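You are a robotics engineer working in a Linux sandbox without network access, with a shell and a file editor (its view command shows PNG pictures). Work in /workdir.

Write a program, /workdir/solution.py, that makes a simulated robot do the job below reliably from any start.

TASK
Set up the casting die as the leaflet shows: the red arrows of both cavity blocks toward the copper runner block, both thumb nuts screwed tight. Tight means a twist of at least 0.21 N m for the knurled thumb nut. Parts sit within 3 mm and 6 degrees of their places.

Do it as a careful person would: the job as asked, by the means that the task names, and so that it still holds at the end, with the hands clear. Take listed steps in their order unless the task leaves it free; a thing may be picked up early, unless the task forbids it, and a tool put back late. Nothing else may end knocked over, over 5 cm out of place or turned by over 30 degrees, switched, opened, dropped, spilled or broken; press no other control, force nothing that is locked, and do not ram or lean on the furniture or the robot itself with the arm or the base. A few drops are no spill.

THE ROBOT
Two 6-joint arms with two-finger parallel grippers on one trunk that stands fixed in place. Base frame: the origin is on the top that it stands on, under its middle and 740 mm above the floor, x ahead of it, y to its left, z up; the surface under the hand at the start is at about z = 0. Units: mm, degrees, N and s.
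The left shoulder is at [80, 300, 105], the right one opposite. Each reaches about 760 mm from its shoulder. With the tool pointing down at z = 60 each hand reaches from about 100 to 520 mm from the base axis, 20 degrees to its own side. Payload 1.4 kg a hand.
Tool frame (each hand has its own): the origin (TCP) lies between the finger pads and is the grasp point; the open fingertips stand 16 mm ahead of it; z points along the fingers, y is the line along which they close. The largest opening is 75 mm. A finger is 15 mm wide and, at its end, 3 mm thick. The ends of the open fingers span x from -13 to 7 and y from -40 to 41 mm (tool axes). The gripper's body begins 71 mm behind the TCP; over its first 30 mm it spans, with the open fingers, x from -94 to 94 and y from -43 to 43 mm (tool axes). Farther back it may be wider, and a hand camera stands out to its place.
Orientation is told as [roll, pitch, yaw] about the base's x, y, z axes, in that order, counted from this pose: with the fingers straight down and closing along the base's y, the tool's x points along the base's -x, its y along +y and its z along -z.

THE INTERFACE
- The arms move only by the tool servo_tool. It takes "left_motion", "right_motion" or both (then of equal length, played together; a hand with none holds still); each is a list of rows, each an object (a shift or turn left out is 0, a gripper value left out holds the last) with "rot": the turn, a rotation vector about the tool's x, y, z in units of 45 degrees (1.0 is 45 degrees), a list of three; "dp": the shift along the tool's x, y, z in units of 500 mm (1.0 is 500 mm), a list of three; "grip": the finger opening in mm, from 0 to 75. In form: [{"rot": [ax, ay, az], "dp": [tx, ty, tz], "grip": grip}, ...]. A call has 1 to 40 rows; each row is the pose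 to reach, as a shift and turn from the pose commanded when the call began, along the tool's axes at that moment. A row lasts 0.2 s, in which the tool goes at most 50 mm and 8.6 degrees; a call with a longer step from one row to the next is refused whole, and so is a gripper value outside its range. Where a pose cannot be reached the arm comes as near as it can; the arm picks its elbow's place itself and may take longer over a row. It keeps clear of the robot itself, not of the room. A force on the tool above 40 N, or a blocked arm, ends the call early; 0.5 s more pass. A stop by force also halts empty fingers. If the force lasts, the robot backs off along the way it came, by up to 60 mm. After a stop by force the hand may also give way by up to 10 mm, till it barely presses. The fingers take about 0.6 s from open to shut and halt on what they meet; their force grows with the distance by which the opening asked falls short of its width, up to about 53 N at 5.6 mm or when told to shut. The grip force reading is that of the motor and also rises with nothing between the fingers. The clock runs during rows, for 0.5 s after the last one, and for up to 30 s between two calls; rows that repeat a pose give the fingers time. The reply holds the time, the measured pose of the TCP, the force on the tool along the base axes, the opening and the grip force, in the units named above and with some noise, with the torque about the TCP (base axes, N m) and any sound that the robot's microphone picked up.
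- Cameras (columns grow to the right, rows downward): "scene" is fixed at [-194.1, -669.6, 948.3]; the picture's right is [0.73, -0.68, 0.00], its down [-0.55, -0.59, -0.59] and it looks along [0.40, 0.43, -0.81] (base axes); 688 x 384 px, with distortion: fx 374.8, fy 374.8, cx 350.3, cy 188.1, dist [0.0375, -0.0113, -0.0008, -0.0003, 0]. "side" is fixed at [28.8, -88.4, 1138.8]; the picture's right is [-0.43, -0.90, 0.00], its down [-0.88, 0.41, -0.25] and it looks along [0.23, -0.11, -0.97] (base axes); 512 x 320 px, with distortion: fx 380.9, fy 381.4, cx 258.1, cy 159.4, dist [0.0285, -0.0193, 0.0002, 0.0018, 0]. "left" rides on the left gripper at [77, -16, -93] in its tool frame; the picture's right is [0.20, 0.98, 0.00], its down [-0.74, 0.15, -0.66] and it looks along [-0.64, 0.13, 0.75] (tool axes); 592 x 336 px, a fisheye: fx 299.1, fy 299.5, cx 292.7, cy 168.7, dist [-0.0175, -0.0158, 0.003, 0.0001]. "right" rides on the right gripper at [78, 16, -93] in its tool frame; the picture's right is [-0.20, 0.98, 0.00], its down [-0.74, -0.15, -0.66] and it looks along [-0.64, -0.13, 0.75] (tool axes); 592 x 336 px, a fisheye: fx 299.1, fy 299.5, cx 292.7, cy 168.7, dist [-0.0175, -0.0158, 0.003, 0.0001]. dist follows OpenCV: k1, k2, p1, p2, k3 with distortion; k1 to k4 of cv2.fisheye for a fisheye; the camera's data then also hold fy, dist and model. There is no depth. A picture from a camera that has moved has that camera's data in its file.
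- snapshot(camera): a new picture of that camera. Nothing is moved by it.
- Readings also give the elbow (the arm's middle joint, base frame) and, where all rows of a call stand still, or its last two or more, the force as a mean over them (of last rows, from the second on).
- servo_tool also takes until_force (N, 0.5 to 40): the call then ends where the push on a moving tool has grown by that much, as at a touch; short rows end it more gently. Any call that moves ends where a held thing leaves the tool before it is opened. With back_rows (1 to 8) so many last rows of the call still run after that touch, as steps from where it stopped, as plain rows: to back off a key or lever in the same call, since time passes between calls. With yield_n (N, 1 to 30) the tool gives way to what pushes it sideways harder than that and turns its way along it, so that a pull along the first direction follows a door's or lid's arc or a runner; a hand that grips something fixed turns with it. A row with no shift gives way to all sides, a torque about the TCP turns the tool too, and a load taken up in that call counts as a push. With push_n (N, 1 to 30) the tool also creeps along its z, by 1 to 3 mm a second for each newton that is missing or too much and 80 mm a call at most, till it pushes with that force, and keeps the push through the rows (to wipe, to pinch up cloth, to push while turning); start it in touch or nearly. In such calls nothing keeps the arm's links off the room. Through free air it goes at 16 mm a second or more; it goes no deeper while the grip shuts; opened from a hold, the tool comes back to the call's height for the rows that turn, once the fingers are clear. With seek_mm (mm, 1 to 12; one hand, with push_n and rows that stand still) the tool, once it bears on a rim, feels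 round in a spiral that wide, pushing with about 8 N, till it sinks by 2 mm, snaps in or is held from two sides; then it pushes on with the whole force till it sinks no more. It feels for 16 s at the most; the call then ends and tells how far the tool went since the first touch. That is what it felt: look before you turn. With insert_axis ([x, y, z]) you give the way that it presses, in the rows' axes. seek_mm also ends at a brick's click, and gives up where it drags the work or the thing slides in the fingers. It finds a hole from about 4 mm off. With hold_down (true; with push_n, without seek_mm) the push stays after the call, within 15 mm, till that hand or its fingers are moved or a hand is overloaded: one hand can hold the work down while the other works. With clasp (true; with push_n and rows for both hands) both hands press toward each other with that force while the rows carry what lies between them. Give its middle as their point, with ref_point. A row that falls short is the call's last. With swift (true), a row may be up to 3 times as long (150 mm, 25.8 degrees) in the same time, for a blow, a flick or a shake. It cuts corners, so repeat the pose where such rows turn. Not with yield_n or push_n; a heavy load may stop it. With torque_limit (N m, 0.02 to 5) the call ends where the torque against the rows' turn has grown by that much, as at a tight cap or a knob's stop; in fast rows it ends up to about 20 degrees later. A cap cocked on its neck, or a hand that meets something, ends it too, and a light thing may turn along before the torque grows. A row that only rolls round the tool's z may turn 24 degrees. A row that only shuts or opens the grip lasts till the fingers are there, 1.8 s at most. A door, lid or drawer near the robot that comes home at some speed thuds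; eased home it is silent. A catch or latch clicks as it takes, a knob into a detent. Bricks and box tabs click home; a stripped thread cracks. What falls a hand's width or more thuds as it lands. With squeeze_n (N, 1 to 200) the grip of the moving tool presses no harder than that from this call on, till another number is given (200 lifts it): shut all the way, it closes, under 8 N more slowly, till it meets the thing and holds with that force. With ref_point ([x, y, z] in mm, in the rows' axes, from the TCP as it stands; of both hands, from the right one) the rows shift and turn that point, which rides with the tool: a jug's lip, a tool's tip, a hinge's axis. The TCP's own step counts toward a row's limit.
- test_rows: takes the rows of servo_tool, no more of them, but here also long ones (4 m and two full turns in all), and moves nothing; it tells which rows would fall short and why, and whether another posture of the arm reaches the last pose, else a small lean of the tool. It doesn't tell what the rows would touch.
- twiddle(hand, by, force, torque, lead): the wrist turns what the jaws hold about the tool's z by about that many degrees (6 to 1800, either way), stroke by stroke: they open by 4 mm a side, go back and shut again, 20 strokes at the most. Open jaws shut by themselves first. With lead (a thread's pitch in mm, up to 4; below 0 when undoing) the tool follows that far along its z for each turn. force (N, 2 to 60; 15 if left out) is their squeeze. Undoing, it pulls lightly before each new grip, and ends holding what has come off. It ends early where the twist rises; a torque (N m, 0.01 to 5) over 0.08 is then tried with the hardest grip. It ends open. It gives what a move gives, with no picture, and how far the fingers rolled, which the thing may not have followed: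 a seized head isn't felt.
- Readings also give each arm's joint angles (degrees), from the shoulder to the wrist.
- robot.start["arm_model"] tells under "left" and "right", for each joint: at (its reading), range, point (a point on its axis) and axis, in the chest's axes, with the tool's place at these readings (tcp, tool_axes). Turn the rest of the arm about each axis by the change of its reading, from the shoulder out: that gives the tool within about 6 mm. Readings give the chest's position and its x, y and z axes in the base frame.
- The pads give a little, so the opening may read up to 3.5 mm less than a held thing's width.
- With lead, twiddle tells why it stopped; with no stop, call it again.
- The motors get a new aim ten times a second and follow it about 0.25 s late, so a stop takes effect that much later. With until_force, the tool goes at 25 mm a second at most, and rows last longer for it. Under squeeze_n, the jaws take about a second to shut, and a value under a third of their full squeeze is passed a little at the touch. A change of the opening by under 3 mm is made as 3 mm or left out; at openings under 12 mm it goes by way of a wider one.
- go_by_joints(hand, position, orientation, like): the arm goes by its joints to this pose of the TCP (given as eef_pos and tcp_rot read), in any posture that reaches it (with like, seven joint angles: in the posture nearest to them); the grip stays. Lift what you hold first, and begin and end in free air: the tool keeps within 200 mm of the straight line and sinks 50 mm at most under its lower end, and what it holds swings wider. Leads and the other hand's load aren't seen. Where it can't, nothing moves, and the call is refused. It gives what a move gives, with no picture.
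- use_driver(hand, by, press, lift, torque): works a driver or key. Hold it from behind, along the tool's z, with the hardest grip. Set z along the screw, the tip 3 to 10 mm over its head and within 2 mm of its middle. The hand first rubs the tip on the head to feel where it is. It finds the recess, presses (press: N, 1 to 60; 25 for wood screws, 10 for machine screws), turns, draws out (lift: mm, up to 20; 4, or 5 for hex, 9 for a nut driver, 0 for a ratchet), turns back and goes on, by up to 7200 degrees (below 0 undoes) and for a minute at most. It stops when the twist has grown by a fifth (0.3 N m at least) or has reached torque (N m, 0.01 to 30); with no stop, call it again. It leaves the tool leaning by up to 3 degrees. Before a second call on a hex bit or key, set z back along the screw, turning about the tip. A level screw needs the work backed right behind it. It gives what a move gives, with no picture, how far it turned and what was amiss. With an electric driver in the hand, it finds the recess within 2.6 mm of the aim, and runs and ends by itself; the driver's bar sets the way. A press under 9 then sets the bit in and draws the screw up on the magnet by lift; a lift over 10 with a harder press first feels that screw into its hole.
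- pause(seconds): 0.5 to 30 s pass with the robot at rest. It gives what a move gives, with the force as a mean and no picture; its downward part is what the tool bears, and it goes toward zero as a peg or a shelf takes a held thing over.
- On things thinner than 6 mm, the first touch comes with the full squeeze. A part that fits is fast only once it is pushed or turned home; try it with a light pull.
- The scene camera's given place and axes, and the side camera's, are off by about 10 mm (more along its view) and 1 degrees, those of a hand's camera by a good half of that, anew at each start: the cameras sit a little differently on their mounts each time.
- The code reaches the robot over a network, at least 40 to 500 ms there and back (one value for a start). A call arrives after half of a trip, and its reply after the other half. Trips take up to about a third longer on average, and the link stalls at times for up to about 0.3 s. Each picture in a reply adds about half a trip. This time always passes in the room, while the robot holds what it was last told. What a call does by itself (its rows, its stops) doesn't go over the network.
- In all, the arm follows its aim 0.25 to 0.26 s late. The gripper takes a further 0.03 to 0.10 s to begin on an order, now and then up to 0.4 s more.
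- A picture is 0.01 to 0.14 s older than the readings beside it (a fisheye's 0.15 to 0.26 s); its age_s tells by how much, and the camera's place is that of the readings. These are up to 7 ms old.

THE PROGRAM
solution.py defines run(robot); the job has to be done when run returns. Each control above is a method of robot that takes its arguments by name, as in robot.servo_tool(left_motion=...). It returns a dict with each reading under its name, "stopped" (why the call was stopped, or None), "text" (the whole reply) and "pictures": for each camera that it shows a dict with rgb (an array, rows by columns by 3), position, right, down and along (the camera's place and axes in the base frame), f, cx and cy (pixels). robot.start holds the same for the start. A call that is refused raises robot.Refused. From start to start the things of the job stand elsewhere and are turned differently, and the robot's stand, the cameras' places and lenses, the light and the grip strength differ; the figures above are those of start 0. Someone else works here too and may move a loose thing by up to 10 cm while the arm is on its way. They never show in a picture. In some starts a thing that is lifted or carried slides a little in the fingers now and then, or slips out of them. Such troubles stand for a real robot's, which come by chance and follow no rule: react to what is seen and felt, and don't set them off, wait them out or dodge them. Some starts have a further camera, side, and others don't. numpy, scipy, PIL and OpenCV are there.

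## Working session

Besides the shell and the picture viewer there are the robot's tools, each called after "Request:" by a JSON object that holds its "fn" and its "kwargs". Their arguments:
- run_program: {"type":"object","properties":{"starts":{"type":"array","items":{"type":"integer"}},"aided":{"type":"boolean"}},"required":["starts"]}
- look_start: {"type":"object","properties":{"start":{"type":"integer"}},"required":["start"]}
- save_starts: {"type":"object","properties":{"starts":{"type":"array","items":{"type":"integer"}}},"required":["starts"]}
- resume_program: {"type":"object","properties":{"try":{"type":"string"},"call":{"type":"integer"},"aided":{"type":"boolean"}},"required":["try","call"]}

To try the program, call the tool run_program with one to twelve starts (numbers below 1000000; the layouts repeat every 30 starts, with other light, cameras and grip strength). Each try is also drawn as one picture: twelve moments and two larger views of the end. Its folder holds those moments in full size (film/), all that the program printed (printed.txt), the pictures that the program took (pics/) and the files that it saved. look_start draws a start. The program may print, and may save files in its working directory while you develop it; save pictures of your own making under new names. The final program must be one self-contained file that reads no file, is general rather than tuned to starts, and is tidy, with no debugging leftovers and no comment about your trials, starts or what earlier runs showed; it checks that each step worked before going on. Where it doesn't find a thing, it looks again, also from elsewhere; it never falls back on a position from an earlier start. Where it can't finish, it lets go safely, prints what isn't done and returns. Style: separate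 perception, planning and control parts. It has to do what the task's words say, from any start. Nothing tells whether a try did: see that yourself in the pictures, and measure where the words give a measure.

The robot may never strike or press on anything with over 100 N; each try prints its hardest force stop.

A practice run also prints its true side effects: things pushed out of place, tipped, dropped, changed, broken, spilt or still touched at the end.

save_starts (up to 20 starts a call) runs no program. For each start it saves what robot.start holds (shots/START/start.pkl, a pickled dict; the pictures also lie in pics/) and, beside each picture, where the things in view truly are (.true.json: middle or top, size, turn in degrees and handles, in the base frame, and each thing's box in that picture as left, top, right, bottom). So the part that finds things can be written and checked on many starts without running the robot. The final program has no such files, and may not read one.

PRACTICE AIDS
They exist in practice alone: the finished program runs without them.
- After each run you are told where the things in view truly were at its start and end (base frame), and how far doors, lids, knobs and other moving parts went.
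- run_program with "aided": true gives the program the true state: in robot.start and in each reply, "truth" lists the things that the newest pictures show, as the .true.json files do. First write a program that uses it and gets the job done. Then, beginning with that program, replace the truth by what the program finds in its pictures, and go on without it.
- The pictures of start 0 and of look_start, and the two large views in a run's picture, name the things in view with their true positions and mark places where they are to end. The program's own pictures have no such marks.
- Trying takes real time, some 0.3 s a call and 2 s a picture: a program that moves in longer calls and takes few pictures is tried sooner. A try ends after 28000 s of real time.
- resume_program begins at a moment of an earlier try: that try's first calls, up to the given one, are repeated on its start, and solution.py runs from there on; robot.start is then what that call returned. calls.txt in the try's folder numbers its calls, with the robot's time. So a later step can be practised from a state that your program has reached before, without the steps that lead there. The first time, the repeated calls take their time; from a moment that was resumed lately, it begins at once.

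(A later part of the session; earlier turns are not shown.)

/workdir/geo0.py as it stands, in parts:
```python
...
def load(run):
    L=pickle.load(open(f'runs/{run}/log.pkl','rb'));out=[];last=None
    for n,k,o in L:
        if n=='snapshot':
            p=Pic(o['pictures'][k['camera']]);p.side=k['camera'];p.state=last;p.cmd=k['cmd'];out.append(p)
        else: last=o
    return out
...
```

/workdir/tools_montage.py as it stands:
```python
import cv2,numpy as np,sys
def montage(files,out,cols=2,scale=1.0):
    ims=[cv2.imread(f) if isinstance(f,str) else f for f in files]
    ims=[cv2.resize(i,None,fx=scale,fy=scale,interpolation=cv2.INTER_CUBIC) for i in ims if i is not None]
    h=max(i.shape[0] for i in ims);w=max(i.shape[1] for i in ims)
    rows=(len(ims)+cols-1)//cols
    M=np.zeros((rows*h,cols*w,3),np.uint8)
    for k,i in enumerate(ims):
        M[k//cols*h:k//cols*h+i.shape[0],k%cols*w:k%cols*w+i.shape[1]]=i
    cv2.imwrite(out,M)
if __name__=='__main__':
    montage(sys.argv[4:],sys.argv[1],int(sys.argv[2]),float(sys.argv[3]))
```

Request:
{"fn": "run_program", "kwargs": {"starts": [0,10,23,18,7,12]}}

```text
start 0: the program ran to its end; ended at 73 s after 56 calls; force stops 0; side effects: none; picture: runs/009_start0/film.png
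truly, at the start (base frame, mm): copper runner block middle [453.0, 148.0, 19.0], turned -128.0 degrees; cavity block middle [116.0, 35.0, 10.0], turned -134.0 degrees; slot core middle [176.0, -165.0, 10.0], turned 108.0 degrees; cover block middle [289.0, 75.0, 6.0], turned -130.0 degrees; thick washer middle [132.0, 109.0, 6.0], turned -5.0 degrees; cavity block middle [335.0, -363.0, 10.0], turned -98.0 degrees; slot core middle [179.0, -675.0, 10.0], turned 140.0 degrees; cover block middle [181.0, -315.0, 6.0], turned -87.0 degrees; thick washer middle [227.0, -579.0, 6.0], turned 31.0 degrees; guide pillar middle [125.0, -462.0, 35.0], turned -89.0 degrees; guide pillar middle [174.0, -462.0, 35.0], turned -89.0 degrees; clamp plate middle [435.0, -146.0, 6.0], turned -87.0 degrees; sprue bush middle [484.0, -377.0, 12.0], turned -4.0 degrees; pouring cone middle [387.0, -278.0, 18.0], turned 3.0 degrees; knurled thumb nut middle [122.0, -53.0, 7.0], turned 122.0 degrees; knurled thumb nut middle [293.0, -552.0, 7.0], turned -122.0 degrees
truly, at the end (base frame, mm): copper runner block middle [453.0, 148.0, 19.0], turned -128.0 degrees; cavity block middle [116.0, 35.0, 10.0], turned -134.0 degrees; slot core middle [176.0, -165.0, 10.0], turned 108.0 degrees; cover block middle [289.0, 75.0, 6.0], turned -130.0 degrees; thick washer middle [132.0, 109.0, 6.0], turned -5.0 degrees; cavity block middle [335.0, -363.0, 10.0], turned -98.0 degrees; slot core middle [179.0, -675.0, 10.0], turned 140.0 degrees; cover block middle [181.0, -315.0, 6.0], turned -87.0 degrees; thick washer middle [227.0, -579.0, 6.0], turned 31.0 degrees; guide pillar middle [125.0, -462.0, 35.0], turned -89.0 degrees; guide pillar middle [174.0, -462.0, 35.0], turned -89.0 degrees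; clamp plate middle [435.0, -146.0, 6.0], turned -87.0 degrees; sprue bush middle [484.0, -377.0, 12.0], turned -4.0 degrees; pouring cone middle [387.0, -278.0, 18.0], turned 3.0 degrees; knurled thumb nut middle [122.0, -53.0, 7.0], turned 122.0 degrees; knurled thumb nut middle [293.0, -552.0, 7.0], turned -122.0 degrees
left 35 330 [-0.24 -1.12  1.63  0.2  -0.27 -1.  ] None
left -70 200 [ 0.65 -0.48  1.75 -0.29 -0.56 -0.37] None
cpu 1 calls 56

start 10: the program ran to its end; ended at 78 s after 56 calls; force stops 0; side effects: none; picture: runs/009_start10/film.png
truly, at the start (base frame, mm): copper runner block middle [296.0, 239.0, 19.0], turned 153.0 degrees; cavity block middle [145.0, 23.0, 10.0], turned 178.0 degrees; slot core middle [1.0, 225.0, 10.0], turned -59.0 degrees; cover block middle [349.0, 131.0, 6.0], turned 3.0 degrees; thick washer middle [215.0, 11.0, 6.0], turned -87.0 degrees; cavity block middle [369.0, -429.0, 10.0], turned 135.0 degrees; slot core middle [384.0, -300.0, 10.0], turned 82.0 degrees; cover block middle [8.0, -112.0, 6.0], turned 19.0 degrees; thick washer middle [28.0, -499.0, 6.0], turned 48.0 degrees; guide pillar middle [157.0, -630.0, 35.0], turned -76.0 degrees; guide pillar middle [206.0, -619.0, 35.0], turned -76.0 degrees; clamp plate middle [326.0, -88.0, 6.0], turned -90.0 degrees; sprue bush middle [258.0, -649.0, 12.0], turned 149.0 degrees; pouring cone middle [250.0, -441.0, 18.0], turned 82.0 degrees; knurled thumb nut middle [-63.0, -52.0, 7.0], turned 5.0 degrees; knurled thumb nut middle [310.0, -522.0, 7.0], turned -173.0 degrees
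truly, at the end (base frame, mm): copper runner block middle [296.0, 239.0, 19.0], turned 153.0 degrees; cavity block middle [145.0, 23.0, 10.0], turned 178.0 degrees; slot core middle [1.0, 225.0, 10.0], turned -59.0 degrees; cover block middle [349.0, 131.0, 6.0], turned 3.0 degrees; thick washer middle [215.0, 11.0, 6.0], turned -87.0 degrees; cavity block middle [369.0, -429.0, 10.0], turned 135.0 degrees; slot core middle [384.0, -300.0, 10.0], turned 82.0 degrees; cover block middle [8.0, -112.0, 6.0], turned 19.0 degrees; thick washer middle [28.0, -499.0, 6.0], turned 48.0 degrees; guide pillar middle [157.0, -630.0, 35.0], turned -76.0 degrees; guide pillar middle [206.0, -619.0, 35.0], turned -76.0 degrees; clamp plate middle [326.0, -88.0, 6.0], turned -90.0 degrees; sprue bush middle [258.0, -649.0, 12.0], turned 149.0 degrees; pouring cone middle [250.0, -441.0, 18.0], turned 82.0 degrees; knurled thumb nut middle [-63.0, -52.0, 7.0], turned 5.0 degrees; knurled thumb nut middle [310.0, -522.0, 7.0], turned -173.0 degrees
cpu 1 calls 56

start 23: the program ran to its end; ended at 72 s after 56 calls; force stops 0; side effects: none; picture: runs/009_start23/film.png
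truly, at the start (base frame, mm): copper runner block middle [355.0, 391.0, 19.0], turned 2.0 degrees; cavity block middle [209.0, 206.0, 10.0], turned -115.0 degrees; slot core middle [-18.0, 93.0, 10.0], turned 107.0 degrees; cover block middle [339.0, 273.0, 6.0], turned 64.0 degrees; thick washer middle [129.0, 265.0, 6.0], turned 17.0 degrees; cavity block middle [121.0, -60.0, 10.0], turned 146.0 degrees; slot core middle [367.0, -239.0, 10.0], turned 136.0 degrees; cover block middle [-34.0, -363.0, 6.0], turned 97.0 degrees; thick washer middle [524.0, -247.0, 6.0], turned 25.0 degrees; guide pillar middle [250.0, -428.0, 35.0], turned -94.0 degrees; guide pillar middle [300.0, -431.0, 35.0], turned -94.0 degrees; clamp plate middle [366.0, -3.0, 6.0], turned -102.0 degrees; sprue bush middle [146.0, -224.0, 12.0], turned 11.0 degrees; pouring cone middle [345.0, -332.0, 18.0], turned -85.0 degrees; knurled thumb nut middle [157.0, 73.0, 7.0], turned -91.0 degrees; knurled thumb nut middle [90.0, -143.0, 7.0], turned 160.0 degrees
truly, at the end (base frame, mm): copper runner block middle [355.0, 391.0, 19.0], turned 2.0 degrees; cavity block middle [209.0, 206.0, 10.0], turned -115.0 degrees; slot core middle [-18.0, 93.0, 10.0], turned 107.0 degrees; cover block middle [339.0, 273.0, 6.0], turned 64.0 degrees; thick washer middle [129.0, 265.0, 6.0], turned 17.0 degrees; cavity block middle [121.0, -60.0, 10.0], turned 146.0 degrees; slot core middle [367.0, -239.0, 10.0], turned 136.0 degrees; cover block middle [-34.0, -363.0, 6.0], turned 97.0 degrees; thick washer middle [524.0, -247.0, 6.0], turned 25.0 degrees; guide pillar middle [250.0, -428.0, 35.0], turned -94.0 degrees; guide pillar middle [300.0, -431.0, 35.0], turned -94.0 degrees; clamp plate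 middle [366.0, -3.0, 6.0], turned -102.0 degrees; sprue bush middle [146.0, -224.0, 12.0], turned 11.0 degrees; pouring cone middle [345.0, -332.0, 18.0], turned -85.0 degrees; knurled thumb nut middle [157.0, 73.0, 7.0], turned -91.0 degrees; knurled thumb nut middle [90.0, -143.0, 7.0], turned 160.0 degrees
left 35 330 [-0.22 -1.38  1.71  0.15 -0.21 -1.29] None
cpu 1 calls 56

start 18: the program ran to its end; ended at 83 s after 56 calls; force stops 0; side effects: none; picture: runs/009_start18/film.png
truly, at the start (base frame, mm): copper runner block middle [297.0, 79.0, 19.0], turned -29.0 degrees; cavity block middle [179.0, 167.0, 10.0], turned 140.0 degrees; slot core middle [376.0, 168.0, 10.0], turned 167.0 degrees; cover block middle [398.0, 87.0, 6.0], turned -168.0 degrees; thick washer middle [79.0, -179.0, 6.0], turned -69.0 degrees; cavity block middle [385.0, -477.0, 10.0], turned 164.0 degrees; slot core middle [40.0, -546.0, 10.0], turned 167.0 degrees; cover block middle [400.0, -759.0, 6.0], turned 51.0 degrees; thick washer middle [484.0, -657.0, 6.0], turned 146.0 degrees; guide pillar middle [209.0, -662.0, 35.0], turned -91.0 degrees; guide pillar middle [259.0, -663.0, 35.0], turned -91.0 degrees; clamp plate middle [398.0, -192.0, 6.0], turned -82.0 degrees; sprue bush middle [417.0, -292.0, 24.0], turned 7.0 degrees; pouring cone middle [271.0, -490.0, 18.0], turned -95.0 degrees; knurled thumb nut middle [449.0, 14.0, 7.0], turned -70.0 degrees; knurled thumb nut middle [382.0, -590.0, 7.0], turned 41.0 degrees
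truly, at the end (base frame, mm): copper runner block middle [297.0, 79.0, 19.0], turned -29.0 degrees; cavity block middle [179.0, 167.0, 10.0], turned 140.0 degrees; slot core middle [376.0, 168.0, 10.0], turned 167.0 degrees; cover block middle [398.0, 87.0, 6.0], turned -168.0 degrees; thick washer middle [79.0, -179.0, 6.0], turned -69.0 degrees; cavity block middle [385.0, -477.0, 10.0], turned 164.0 degrees; slot core middle [40.0, -546.0, 10.0], turned 167.0 degrees; cover block middle [400.0, -759.0, 6.0], turned 51.0 degrees; thick washer middle [484.0, -657.0, 6.0], turned 146.0 degrees; guide pillar middle [209.0, -662.0, 35.0], turned -91.0 degrees; guide pillar middle [259.0, -663.0, 35.0], turned -91.0 degrees; clamp plate middle [398.0, -192.0, 6.0], turned -82.0 degrees; sprue bush middle [417.0, -292.0, 24.0], turned 7.0 degrees; pouring cone middle [271.0, -490.0, 18.0], turned -95.0 degrees; knurled thumb nut middle [449.0, 14.0, 7.0], turned -70.0 degrees; knurled thumb nut middle [382.0, -590.0, 7.0], turned 41.0 degrees
right 60 330 [-0.19 -1.3   1.81  0.22  0.39  0.64] None
right -70 200 [ 0.34 -1.2   1.61  0.58 -0.8  -0.64] None
cpu 1 calls 56

start 7: the program ran to its end; ended at 61 s after 56 calls; force stops 0; side effects: none; picture: runs/009_start7/film.png
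truly, at the start (base frame, mm): copper runner block middle [466.0, 620.0, 19.0], turned -101.0 degrees; cavity block middle [235.0, 670.0, 10.0], turned 12.0 degrees; slot core middle [143.0, 542.0, 10.0], turned 34.0 degrees; cover block middle [384.0, 433.0, 6.0], turned -11.0 degrees; thick washer middle [122.0, 399.0, 6.0], turned 163.0 degrees; cavity block middle [349.0, 41.0, 10.0], turned -178.0 degrees; slot core middle [102.0, 102.0, 10.0], turned -88.0 degrees; cover block middle [377.0, -216.0, 6.0], turned -135.0 degrees; thick washer middle [144.0, -257.0, 6.0], turned 21.0 degrees; guide pillar middle [232.0, -35.0, 35.0], turned -89.0 degrees; guide pillar middle [282.0, -35.0, 35.0], turned -89.0 degrees; clamp plate middle [412.0, 250.0, 6.0], turned -97.0 degrees; sprue bush middle [458.0, -85.0, 12.0], turned 95.0 degrees; pouring cone middle [145.0, -146.0, 18.0], turned 76.0 degrees; knurled thumb nut middle [349.0, 589.0, 7.0], turned 85.0 degrees; knurled thumb nut middle [212.0, -105.0, 7.0], turned -151.0 degrees
truly, at the end (base frame, mm): copper runner block middle [466.0, 620.0, 19.0], turned -101.0 degrees; cavity block middle [235.0, 670.0, 10.0], turned 12.0 degrees; slot core middle [143.0, 542.0, 10.0], turned 34.0 degrees; cover block middle [384.0, 433.0, 6.0], turned -11.0 degrees; thick washer middle [122.0, 399.0, 6.0], turned 163.0 degrees; cavity block middle [349.0, 41.0, 10.0], turned -178.0 degrees; slot core middle [102.0, 102.0, 10.0], turned -88.0 degrees; cover block middle [377.0, -216.0, 6.0], turned -135.0 degrees; thick washer middle [144.0, -257.0, 6.0], turned 21.0 degrees; guide pillar middle [232.0, -35.0, 35.0], turned -89.0 degrees; guide pillar middle [282.0, -35.0, 35.0], turned -89.0 degrees; clamp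 plate middle [412.0, 250.0, 6.0], turned -97.0 degrees; sprue bush middle [458.0, -85.0, 12.0], turned 95.0 degrees; pouring cone middle [145.0, -146.0, 18.0], turned 76.0 degrees; knurled thumb nut middle [349.0, 589.0, 7.0], turned 85.0 degrees; knurled thumb nut middle [212.0, -105.0, 7.0], turned -151.0 degrees
right 75 200 [50.11 -0.79  1.24  0.65  0.1   0.37] stopped in row 5 (right hand): the arm was blocked (forearm on something outside); the commanded pose is now the measured one
right 60 330 [ 27.5  -19.08  29.9    4.85   0.07  45.91] stopped in row 3 (right hand): the arm was blocked; the commanded pose is now the measured one
right 90 290 [ 45.13 -22.06  21.05   7.34  -2.72 107.28] None
right 60 290 [ 13.79 -14.    16.98   9.45  -3.4   92.97] stopped in row 4 (right hand): the arm was blocked; the commanded pose is now the measured one
right 35 330 [ -2.72 -23.28  38.23  12.47  -3.29  -6.5 ] None
right 0 200 [-47.43  -2.81   6.58   8.63  -3.28  43.83] None
right 0 200 [-50.28   5.     0.76   6.65  -3.28  90.98] None
right -70 200 [-114.11   -4.24    7.89    9.09   -3.38   26.62] stopped in row 3 (right hand): the arm was blocked; the commanded pose is now the measured one
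right -30 200 [-76.94  -2.12   6.11   8.65  -3.34  43.78] None
right -30 330 [-67.21 -22.6   37.79  12.45  -3.34  -6.49] None
right -10 220 [-47.2  -10.61  14.86   8.38  -3.35  -6.48] None
cpu 1 calls 56

start 12: the program ran to its end; ended at 75 s after 56 calls; force stops 0; side effects: none; picture: runs/009_start12/film.png
truly, at the start (base frame, mm): copper runner block middle [311.0, 314.0, 19.0], turned -144.0 degrees; cavity block middle [139.0, 401.0, 10.0], turned 31.0 degrees; slot core middle [464.0, -54.0, 10.0], turned 69.0 degrees; cover block middle [168.0, 69.0, 6.0], turned 119.0 degrees; thick washer middle [157.0, 210.0, 6.0], turned -168.0 degrees; cavity block middle [149.0, -56.0, 10.0], turned 62.0 degrees; slot core middle [571.0, -243.0, 10.0], turned 55.0 degrees; cover block middle [464.0, -382.0, 6.0], turned 167.0 degrees; thick washer middle [28.0, -140.0, 6.0], turned -86.0 degrees; guide pillar middle [203.0, -388.0, 35.0], turned -109.0 degrees; guide pillar middle [250.0, -404.0, 35.0], turned -109.0 degrees; clamp plate middle [397.0, -7.0, 6.0], turned -88.0 degrees; sprue bush middle [500.0, -274.0, 12.0], turned 174.0 degrees; pouring cone middle [247.0, -224.0, 18.0], turned -44.0 degrees; knurled thumb nut middle [379.0, 356.0, 7.0], turned -150.0 degrees; knurled thumb nut middle [372.0, -278.0, 7.0], turned -6.0 degrees
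truly, at the end (base frame, mm): copper runner block middle [311.0, 314.0, 19.0], turned -144.0 degrees; cavity block middle [139.0, 401.0, 10.0], turned 31.0 degrees; slot core middle [464.0, -54.0, 10.0], turned 69.0 degrees; cover block middle [168.0, 69.0, 6.0], turned 119.0 degrees; thick washer middle [157.0, 210.0, 6.0], turned -168.0 degrees; cavity block middle [149.0, -56.0, 10.0], turned 62.0 degrees; slot core middle [571.0, -243.0, 10.0], turned 55.0 degrees; cover block middle [464.0, -382.0, 6.0], turned 167.0 degrees; thick washer middle [28.0, -140.0, 6.0], turned -86.0 degrees; guide pillar middle [203.0, -388.0, 35.0], turned -109.0 degrees; guide pillar middle [250.0, -404.0, 35.0], turned -109.0 degrees; clamp plate middle [397.0, -7.0, 6.0], turned -88.0 degrees; sprue bush middle [500.0, -274.0, 12.0], turned 174.0 degrees; pouring cone middle [247.0, -224.0, 18.0], turned -44.0 degrees; knurled thumb nut middle [379.0, 356.0, 7.0], turned -150.0 degrees; knurled thumb nut middle [372.0, -278.0, 7.0], turned -6.0 degrees
right -70 200 [ 0.6  -1.27  1.66  0.48 -0.79 -0.24] None
cpu 1 calls 56
```

```bash
cd /workdir; python3 - <<'E'
import json,glob,pickle
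from tools_montage import montage
for s in range(30):
    for t in json.load(open(sorted(glob.glob(f'shots/{s}/pics/*true.json'))[0]))['things']:
        if t['foot_top_z'][0]>.5 and 'pillar' not in t['name'] or t['tilt']: print(s,t)
import cv2
fs=sorted(glob.glob('runs/009_start7/pics/*right.png'))[:4]+sorted(glob.glob('runs/009_start18/pics/*right.png'))[8:13]
montage(fs,'v/f.png',3,1)
E
```

```text
3 {'name': 'sprue bush', 'centre': [230.0, -653.0, 14.0], 'size': [28.0, 28.0, 24.0], 'yaw': -17.0, 'tilt': 90, 'foot_top_z': [-5.0, 33.0]}
3 {'name': 'pouring cone', 'centre': [189.0, -538.0, 19.0], 'size': [42.0, 42.0, 36.0], 'yaw': 144.0, 'tilt': 4, 'foot_top_z': [-1.0, 38.0]}
4 {'name': 'pouring cone', 'centre': [464.0, -279.0, 30.0], 'size': [42.0, 42.0, 36.0], 'yaw': -109.0, 'tilt': 0, 'foot_top_z': [12.0, 48.0]}
6 {'name': 'pouring cone', 'centre': [404.0, -26.0, 30.0], 'size': [42.0, 42.0, 36.0], 'yaw': -164.0, 'tilt': 0, 'foot_top_z': [12.0, 48.0], 'box': [-26, 41, 2, 95]}
8 {'name': 'sprue bush', 'centre': [421.0, 203.0, 12.0], 'size': [28.0, 28.0, 24.0], 'yaw': 86.0, 'tilt': 58, 'foot_top_z': [-8.0, 32.0], 'box': [143, 55, 187, 101]}
14 {'name': 'sprue bush', 'centre': [120.0, -566.0, 14.0], 'size': [28.0, 28.0, 24.0], 'yaw': 11.0, 'tilt': 90, 'foot_top_z': [-5.0, 33.0]}
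18 {'name': 'sprue bush', 'centre': [417.0, -292.0, 24.0], 'size': [28.0, 28.0, 24.0], 'yaw': 7.0, 'tilt': 0, 'foot_top_z': [12.0, 36.0]}
25 {'name': 'pouring cone', 'centre': [416.0, 205.0, 30.0], 'size': [42.0, 42.0, 36.0], 'yaw': -75.0, 'tilt': 0, 'foot_top_z': [12.0, 48.0], 'box': [121, 51, 192, 123]}
29 {'name': 'pouring cone', 'centre': [408.0, 128.0, 30.0], 'size': [42.0, 42.0, 36.0], 'yaw': 145.0, 'tilt': 0, 'foot_top_z': [12.0, 48.0], 'box': [48, 54, 104, 120]}
```

View /workdir/v/f.png

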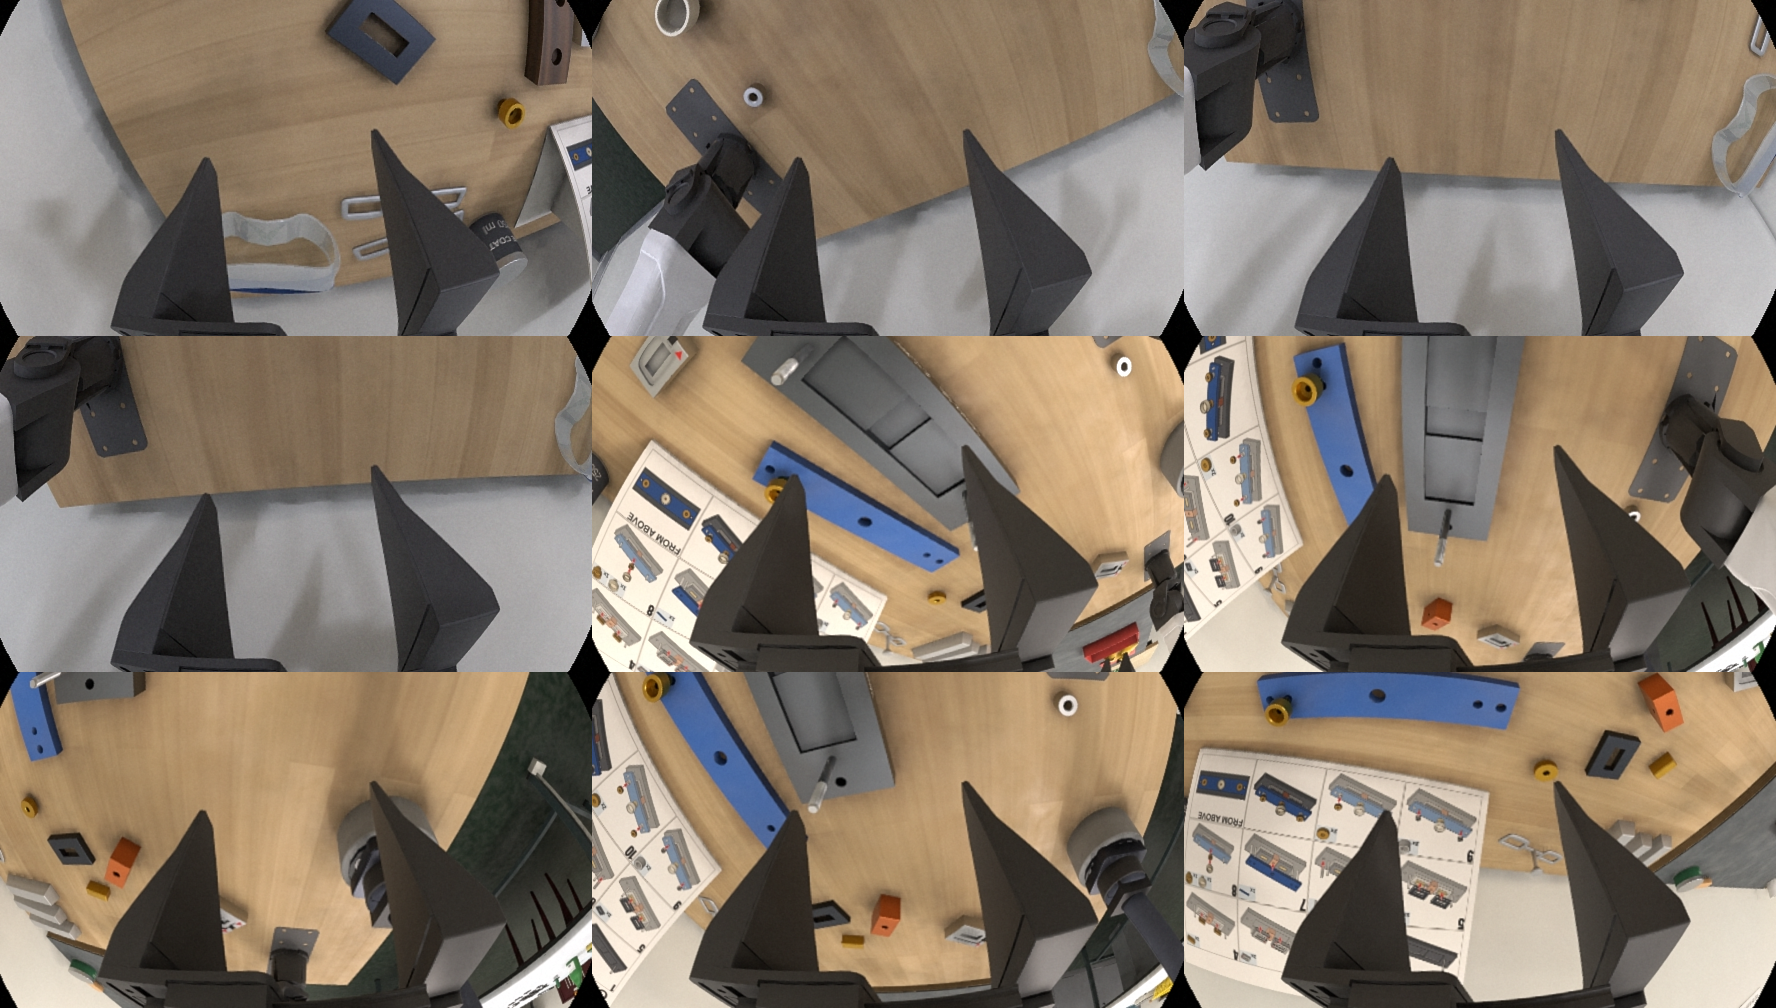

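```bash
cd /workdir; cat > dev/util.py <<'E'
import sys;sys.path.insert(0,'/workdir')
import pickle,glob,json,cv2,numpy as np
from tools_montage import montage
np.set_printoptions(precision=2,suppress=True,linewidth=200)
def load(run):
    st,log=pickle.load(open(glob.glob(f'/workdir/runs/{run}*/log.pkl')[0],'rb'))
    for n,k,o in log:
        if isinstance(o,dict):
            for p in o['pictures'].values(): p['rgb']=cv2.imdecode(p['rgb'],1)
    return st,log
def truth(s):
    return json.load(open(sorted(glob.glob(f'/workdir/shots/{s%30}/pics/*true.json'))[0]))['things']
E
cat > t12.py <<'E'
from dev.util import *
ims=[]
for run,ks in (('009_start0',(21,24)),('009_start10',(11,22)),('009_start23',(8,25)),('009_start12',(11,24))):
    st,log=load(run);P=[o['pictures'][k['camera']]['rgb'] for n,k,o in log if n=='snapshot']
    for k in ks:
        rgb=P[k];L=np.log(cv2.GaussianBlur(rgb.astype(np.float32),(0,0),.8)+6)
        a=L[...,0]-L[...,2];b=L[...,1]-(L[...,0]+L[...,2])/2;l=L[...,1]
        m=(a>.3)&(a<.7);w=np.array([np.median(c[m]) for c in(a,b,l)]);f=(l<4.4)&(abs(a)<.3)&(l>3)
        print(run,k,w,[round(float(np.median(c[f])),2) for c in(a,b,l)],[np.percentile(c[m],[2,98])-np.median(c[m]) for c in(a,b,l)])
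        v=np.dstack([128+(b-w[1])*500,128+(a-w[0])*200,128+(l-w[2])*100]).clip(0,255).astype(np.uint8)
        ims+=[rgb[...,::-1],v]
montage(ims,'v/f.png',4,.8)
E
python3 t12.py
```

```text
009_start0 21 [0.36 0.03 4.94] [0.1, 0.0, 3.97] [array([-0.06,  0.08]), array([-0.02,  0.02]), array([-1.08,  0.21])]
009_start0 24 [0.38 0.04 5.06] [0.08, -0.01, 4.0] [array([-0.05,  0.09]), array([-0.02,  0.02]), array([-0.63,  0.15])]
009_start10 11 [0.43 0.06 5.03] [0.1, 0.01, 4.12] [array([-0.1 ,  0.05]), array([-0.02,  0.01]), array([-0.66,  0.12])]
009_start10 22 [0.56 0.03 4.81] [0.22, -0.0, 3.82] [array([-0.26,  0.07]), array([-0.06,  0.02]), array([-1.46,  0.33])]
009_start23 8 [0.44 0.04 5.02] [0.1, -0.01, 4.09] [array([-0.11,  0.04]), array([-0.03,  0.01]), array([-0.76,  0.24])]
009_start23 25 [0.46 0.05 4.93] [0.1, -0.01, 4.05] [array([-0.1 ,  0.12]), array([-0.06,  0.01]), array([-0.97,  0.19])]
009_start12 11 [0.46 0.05 5.  ] [0.11, -0.0, 4.04] [array([-0.12,  0.06]), array([-0.04,  0.01]), array([-0.65,  0.12])]
009_start12 24 [0.49 0.05 4.77] [0.15, -0.0, 3.84] [array([-0.15,  0.07]), array([-0.04,  0.01]), array([-0.65,  0.36])]
```

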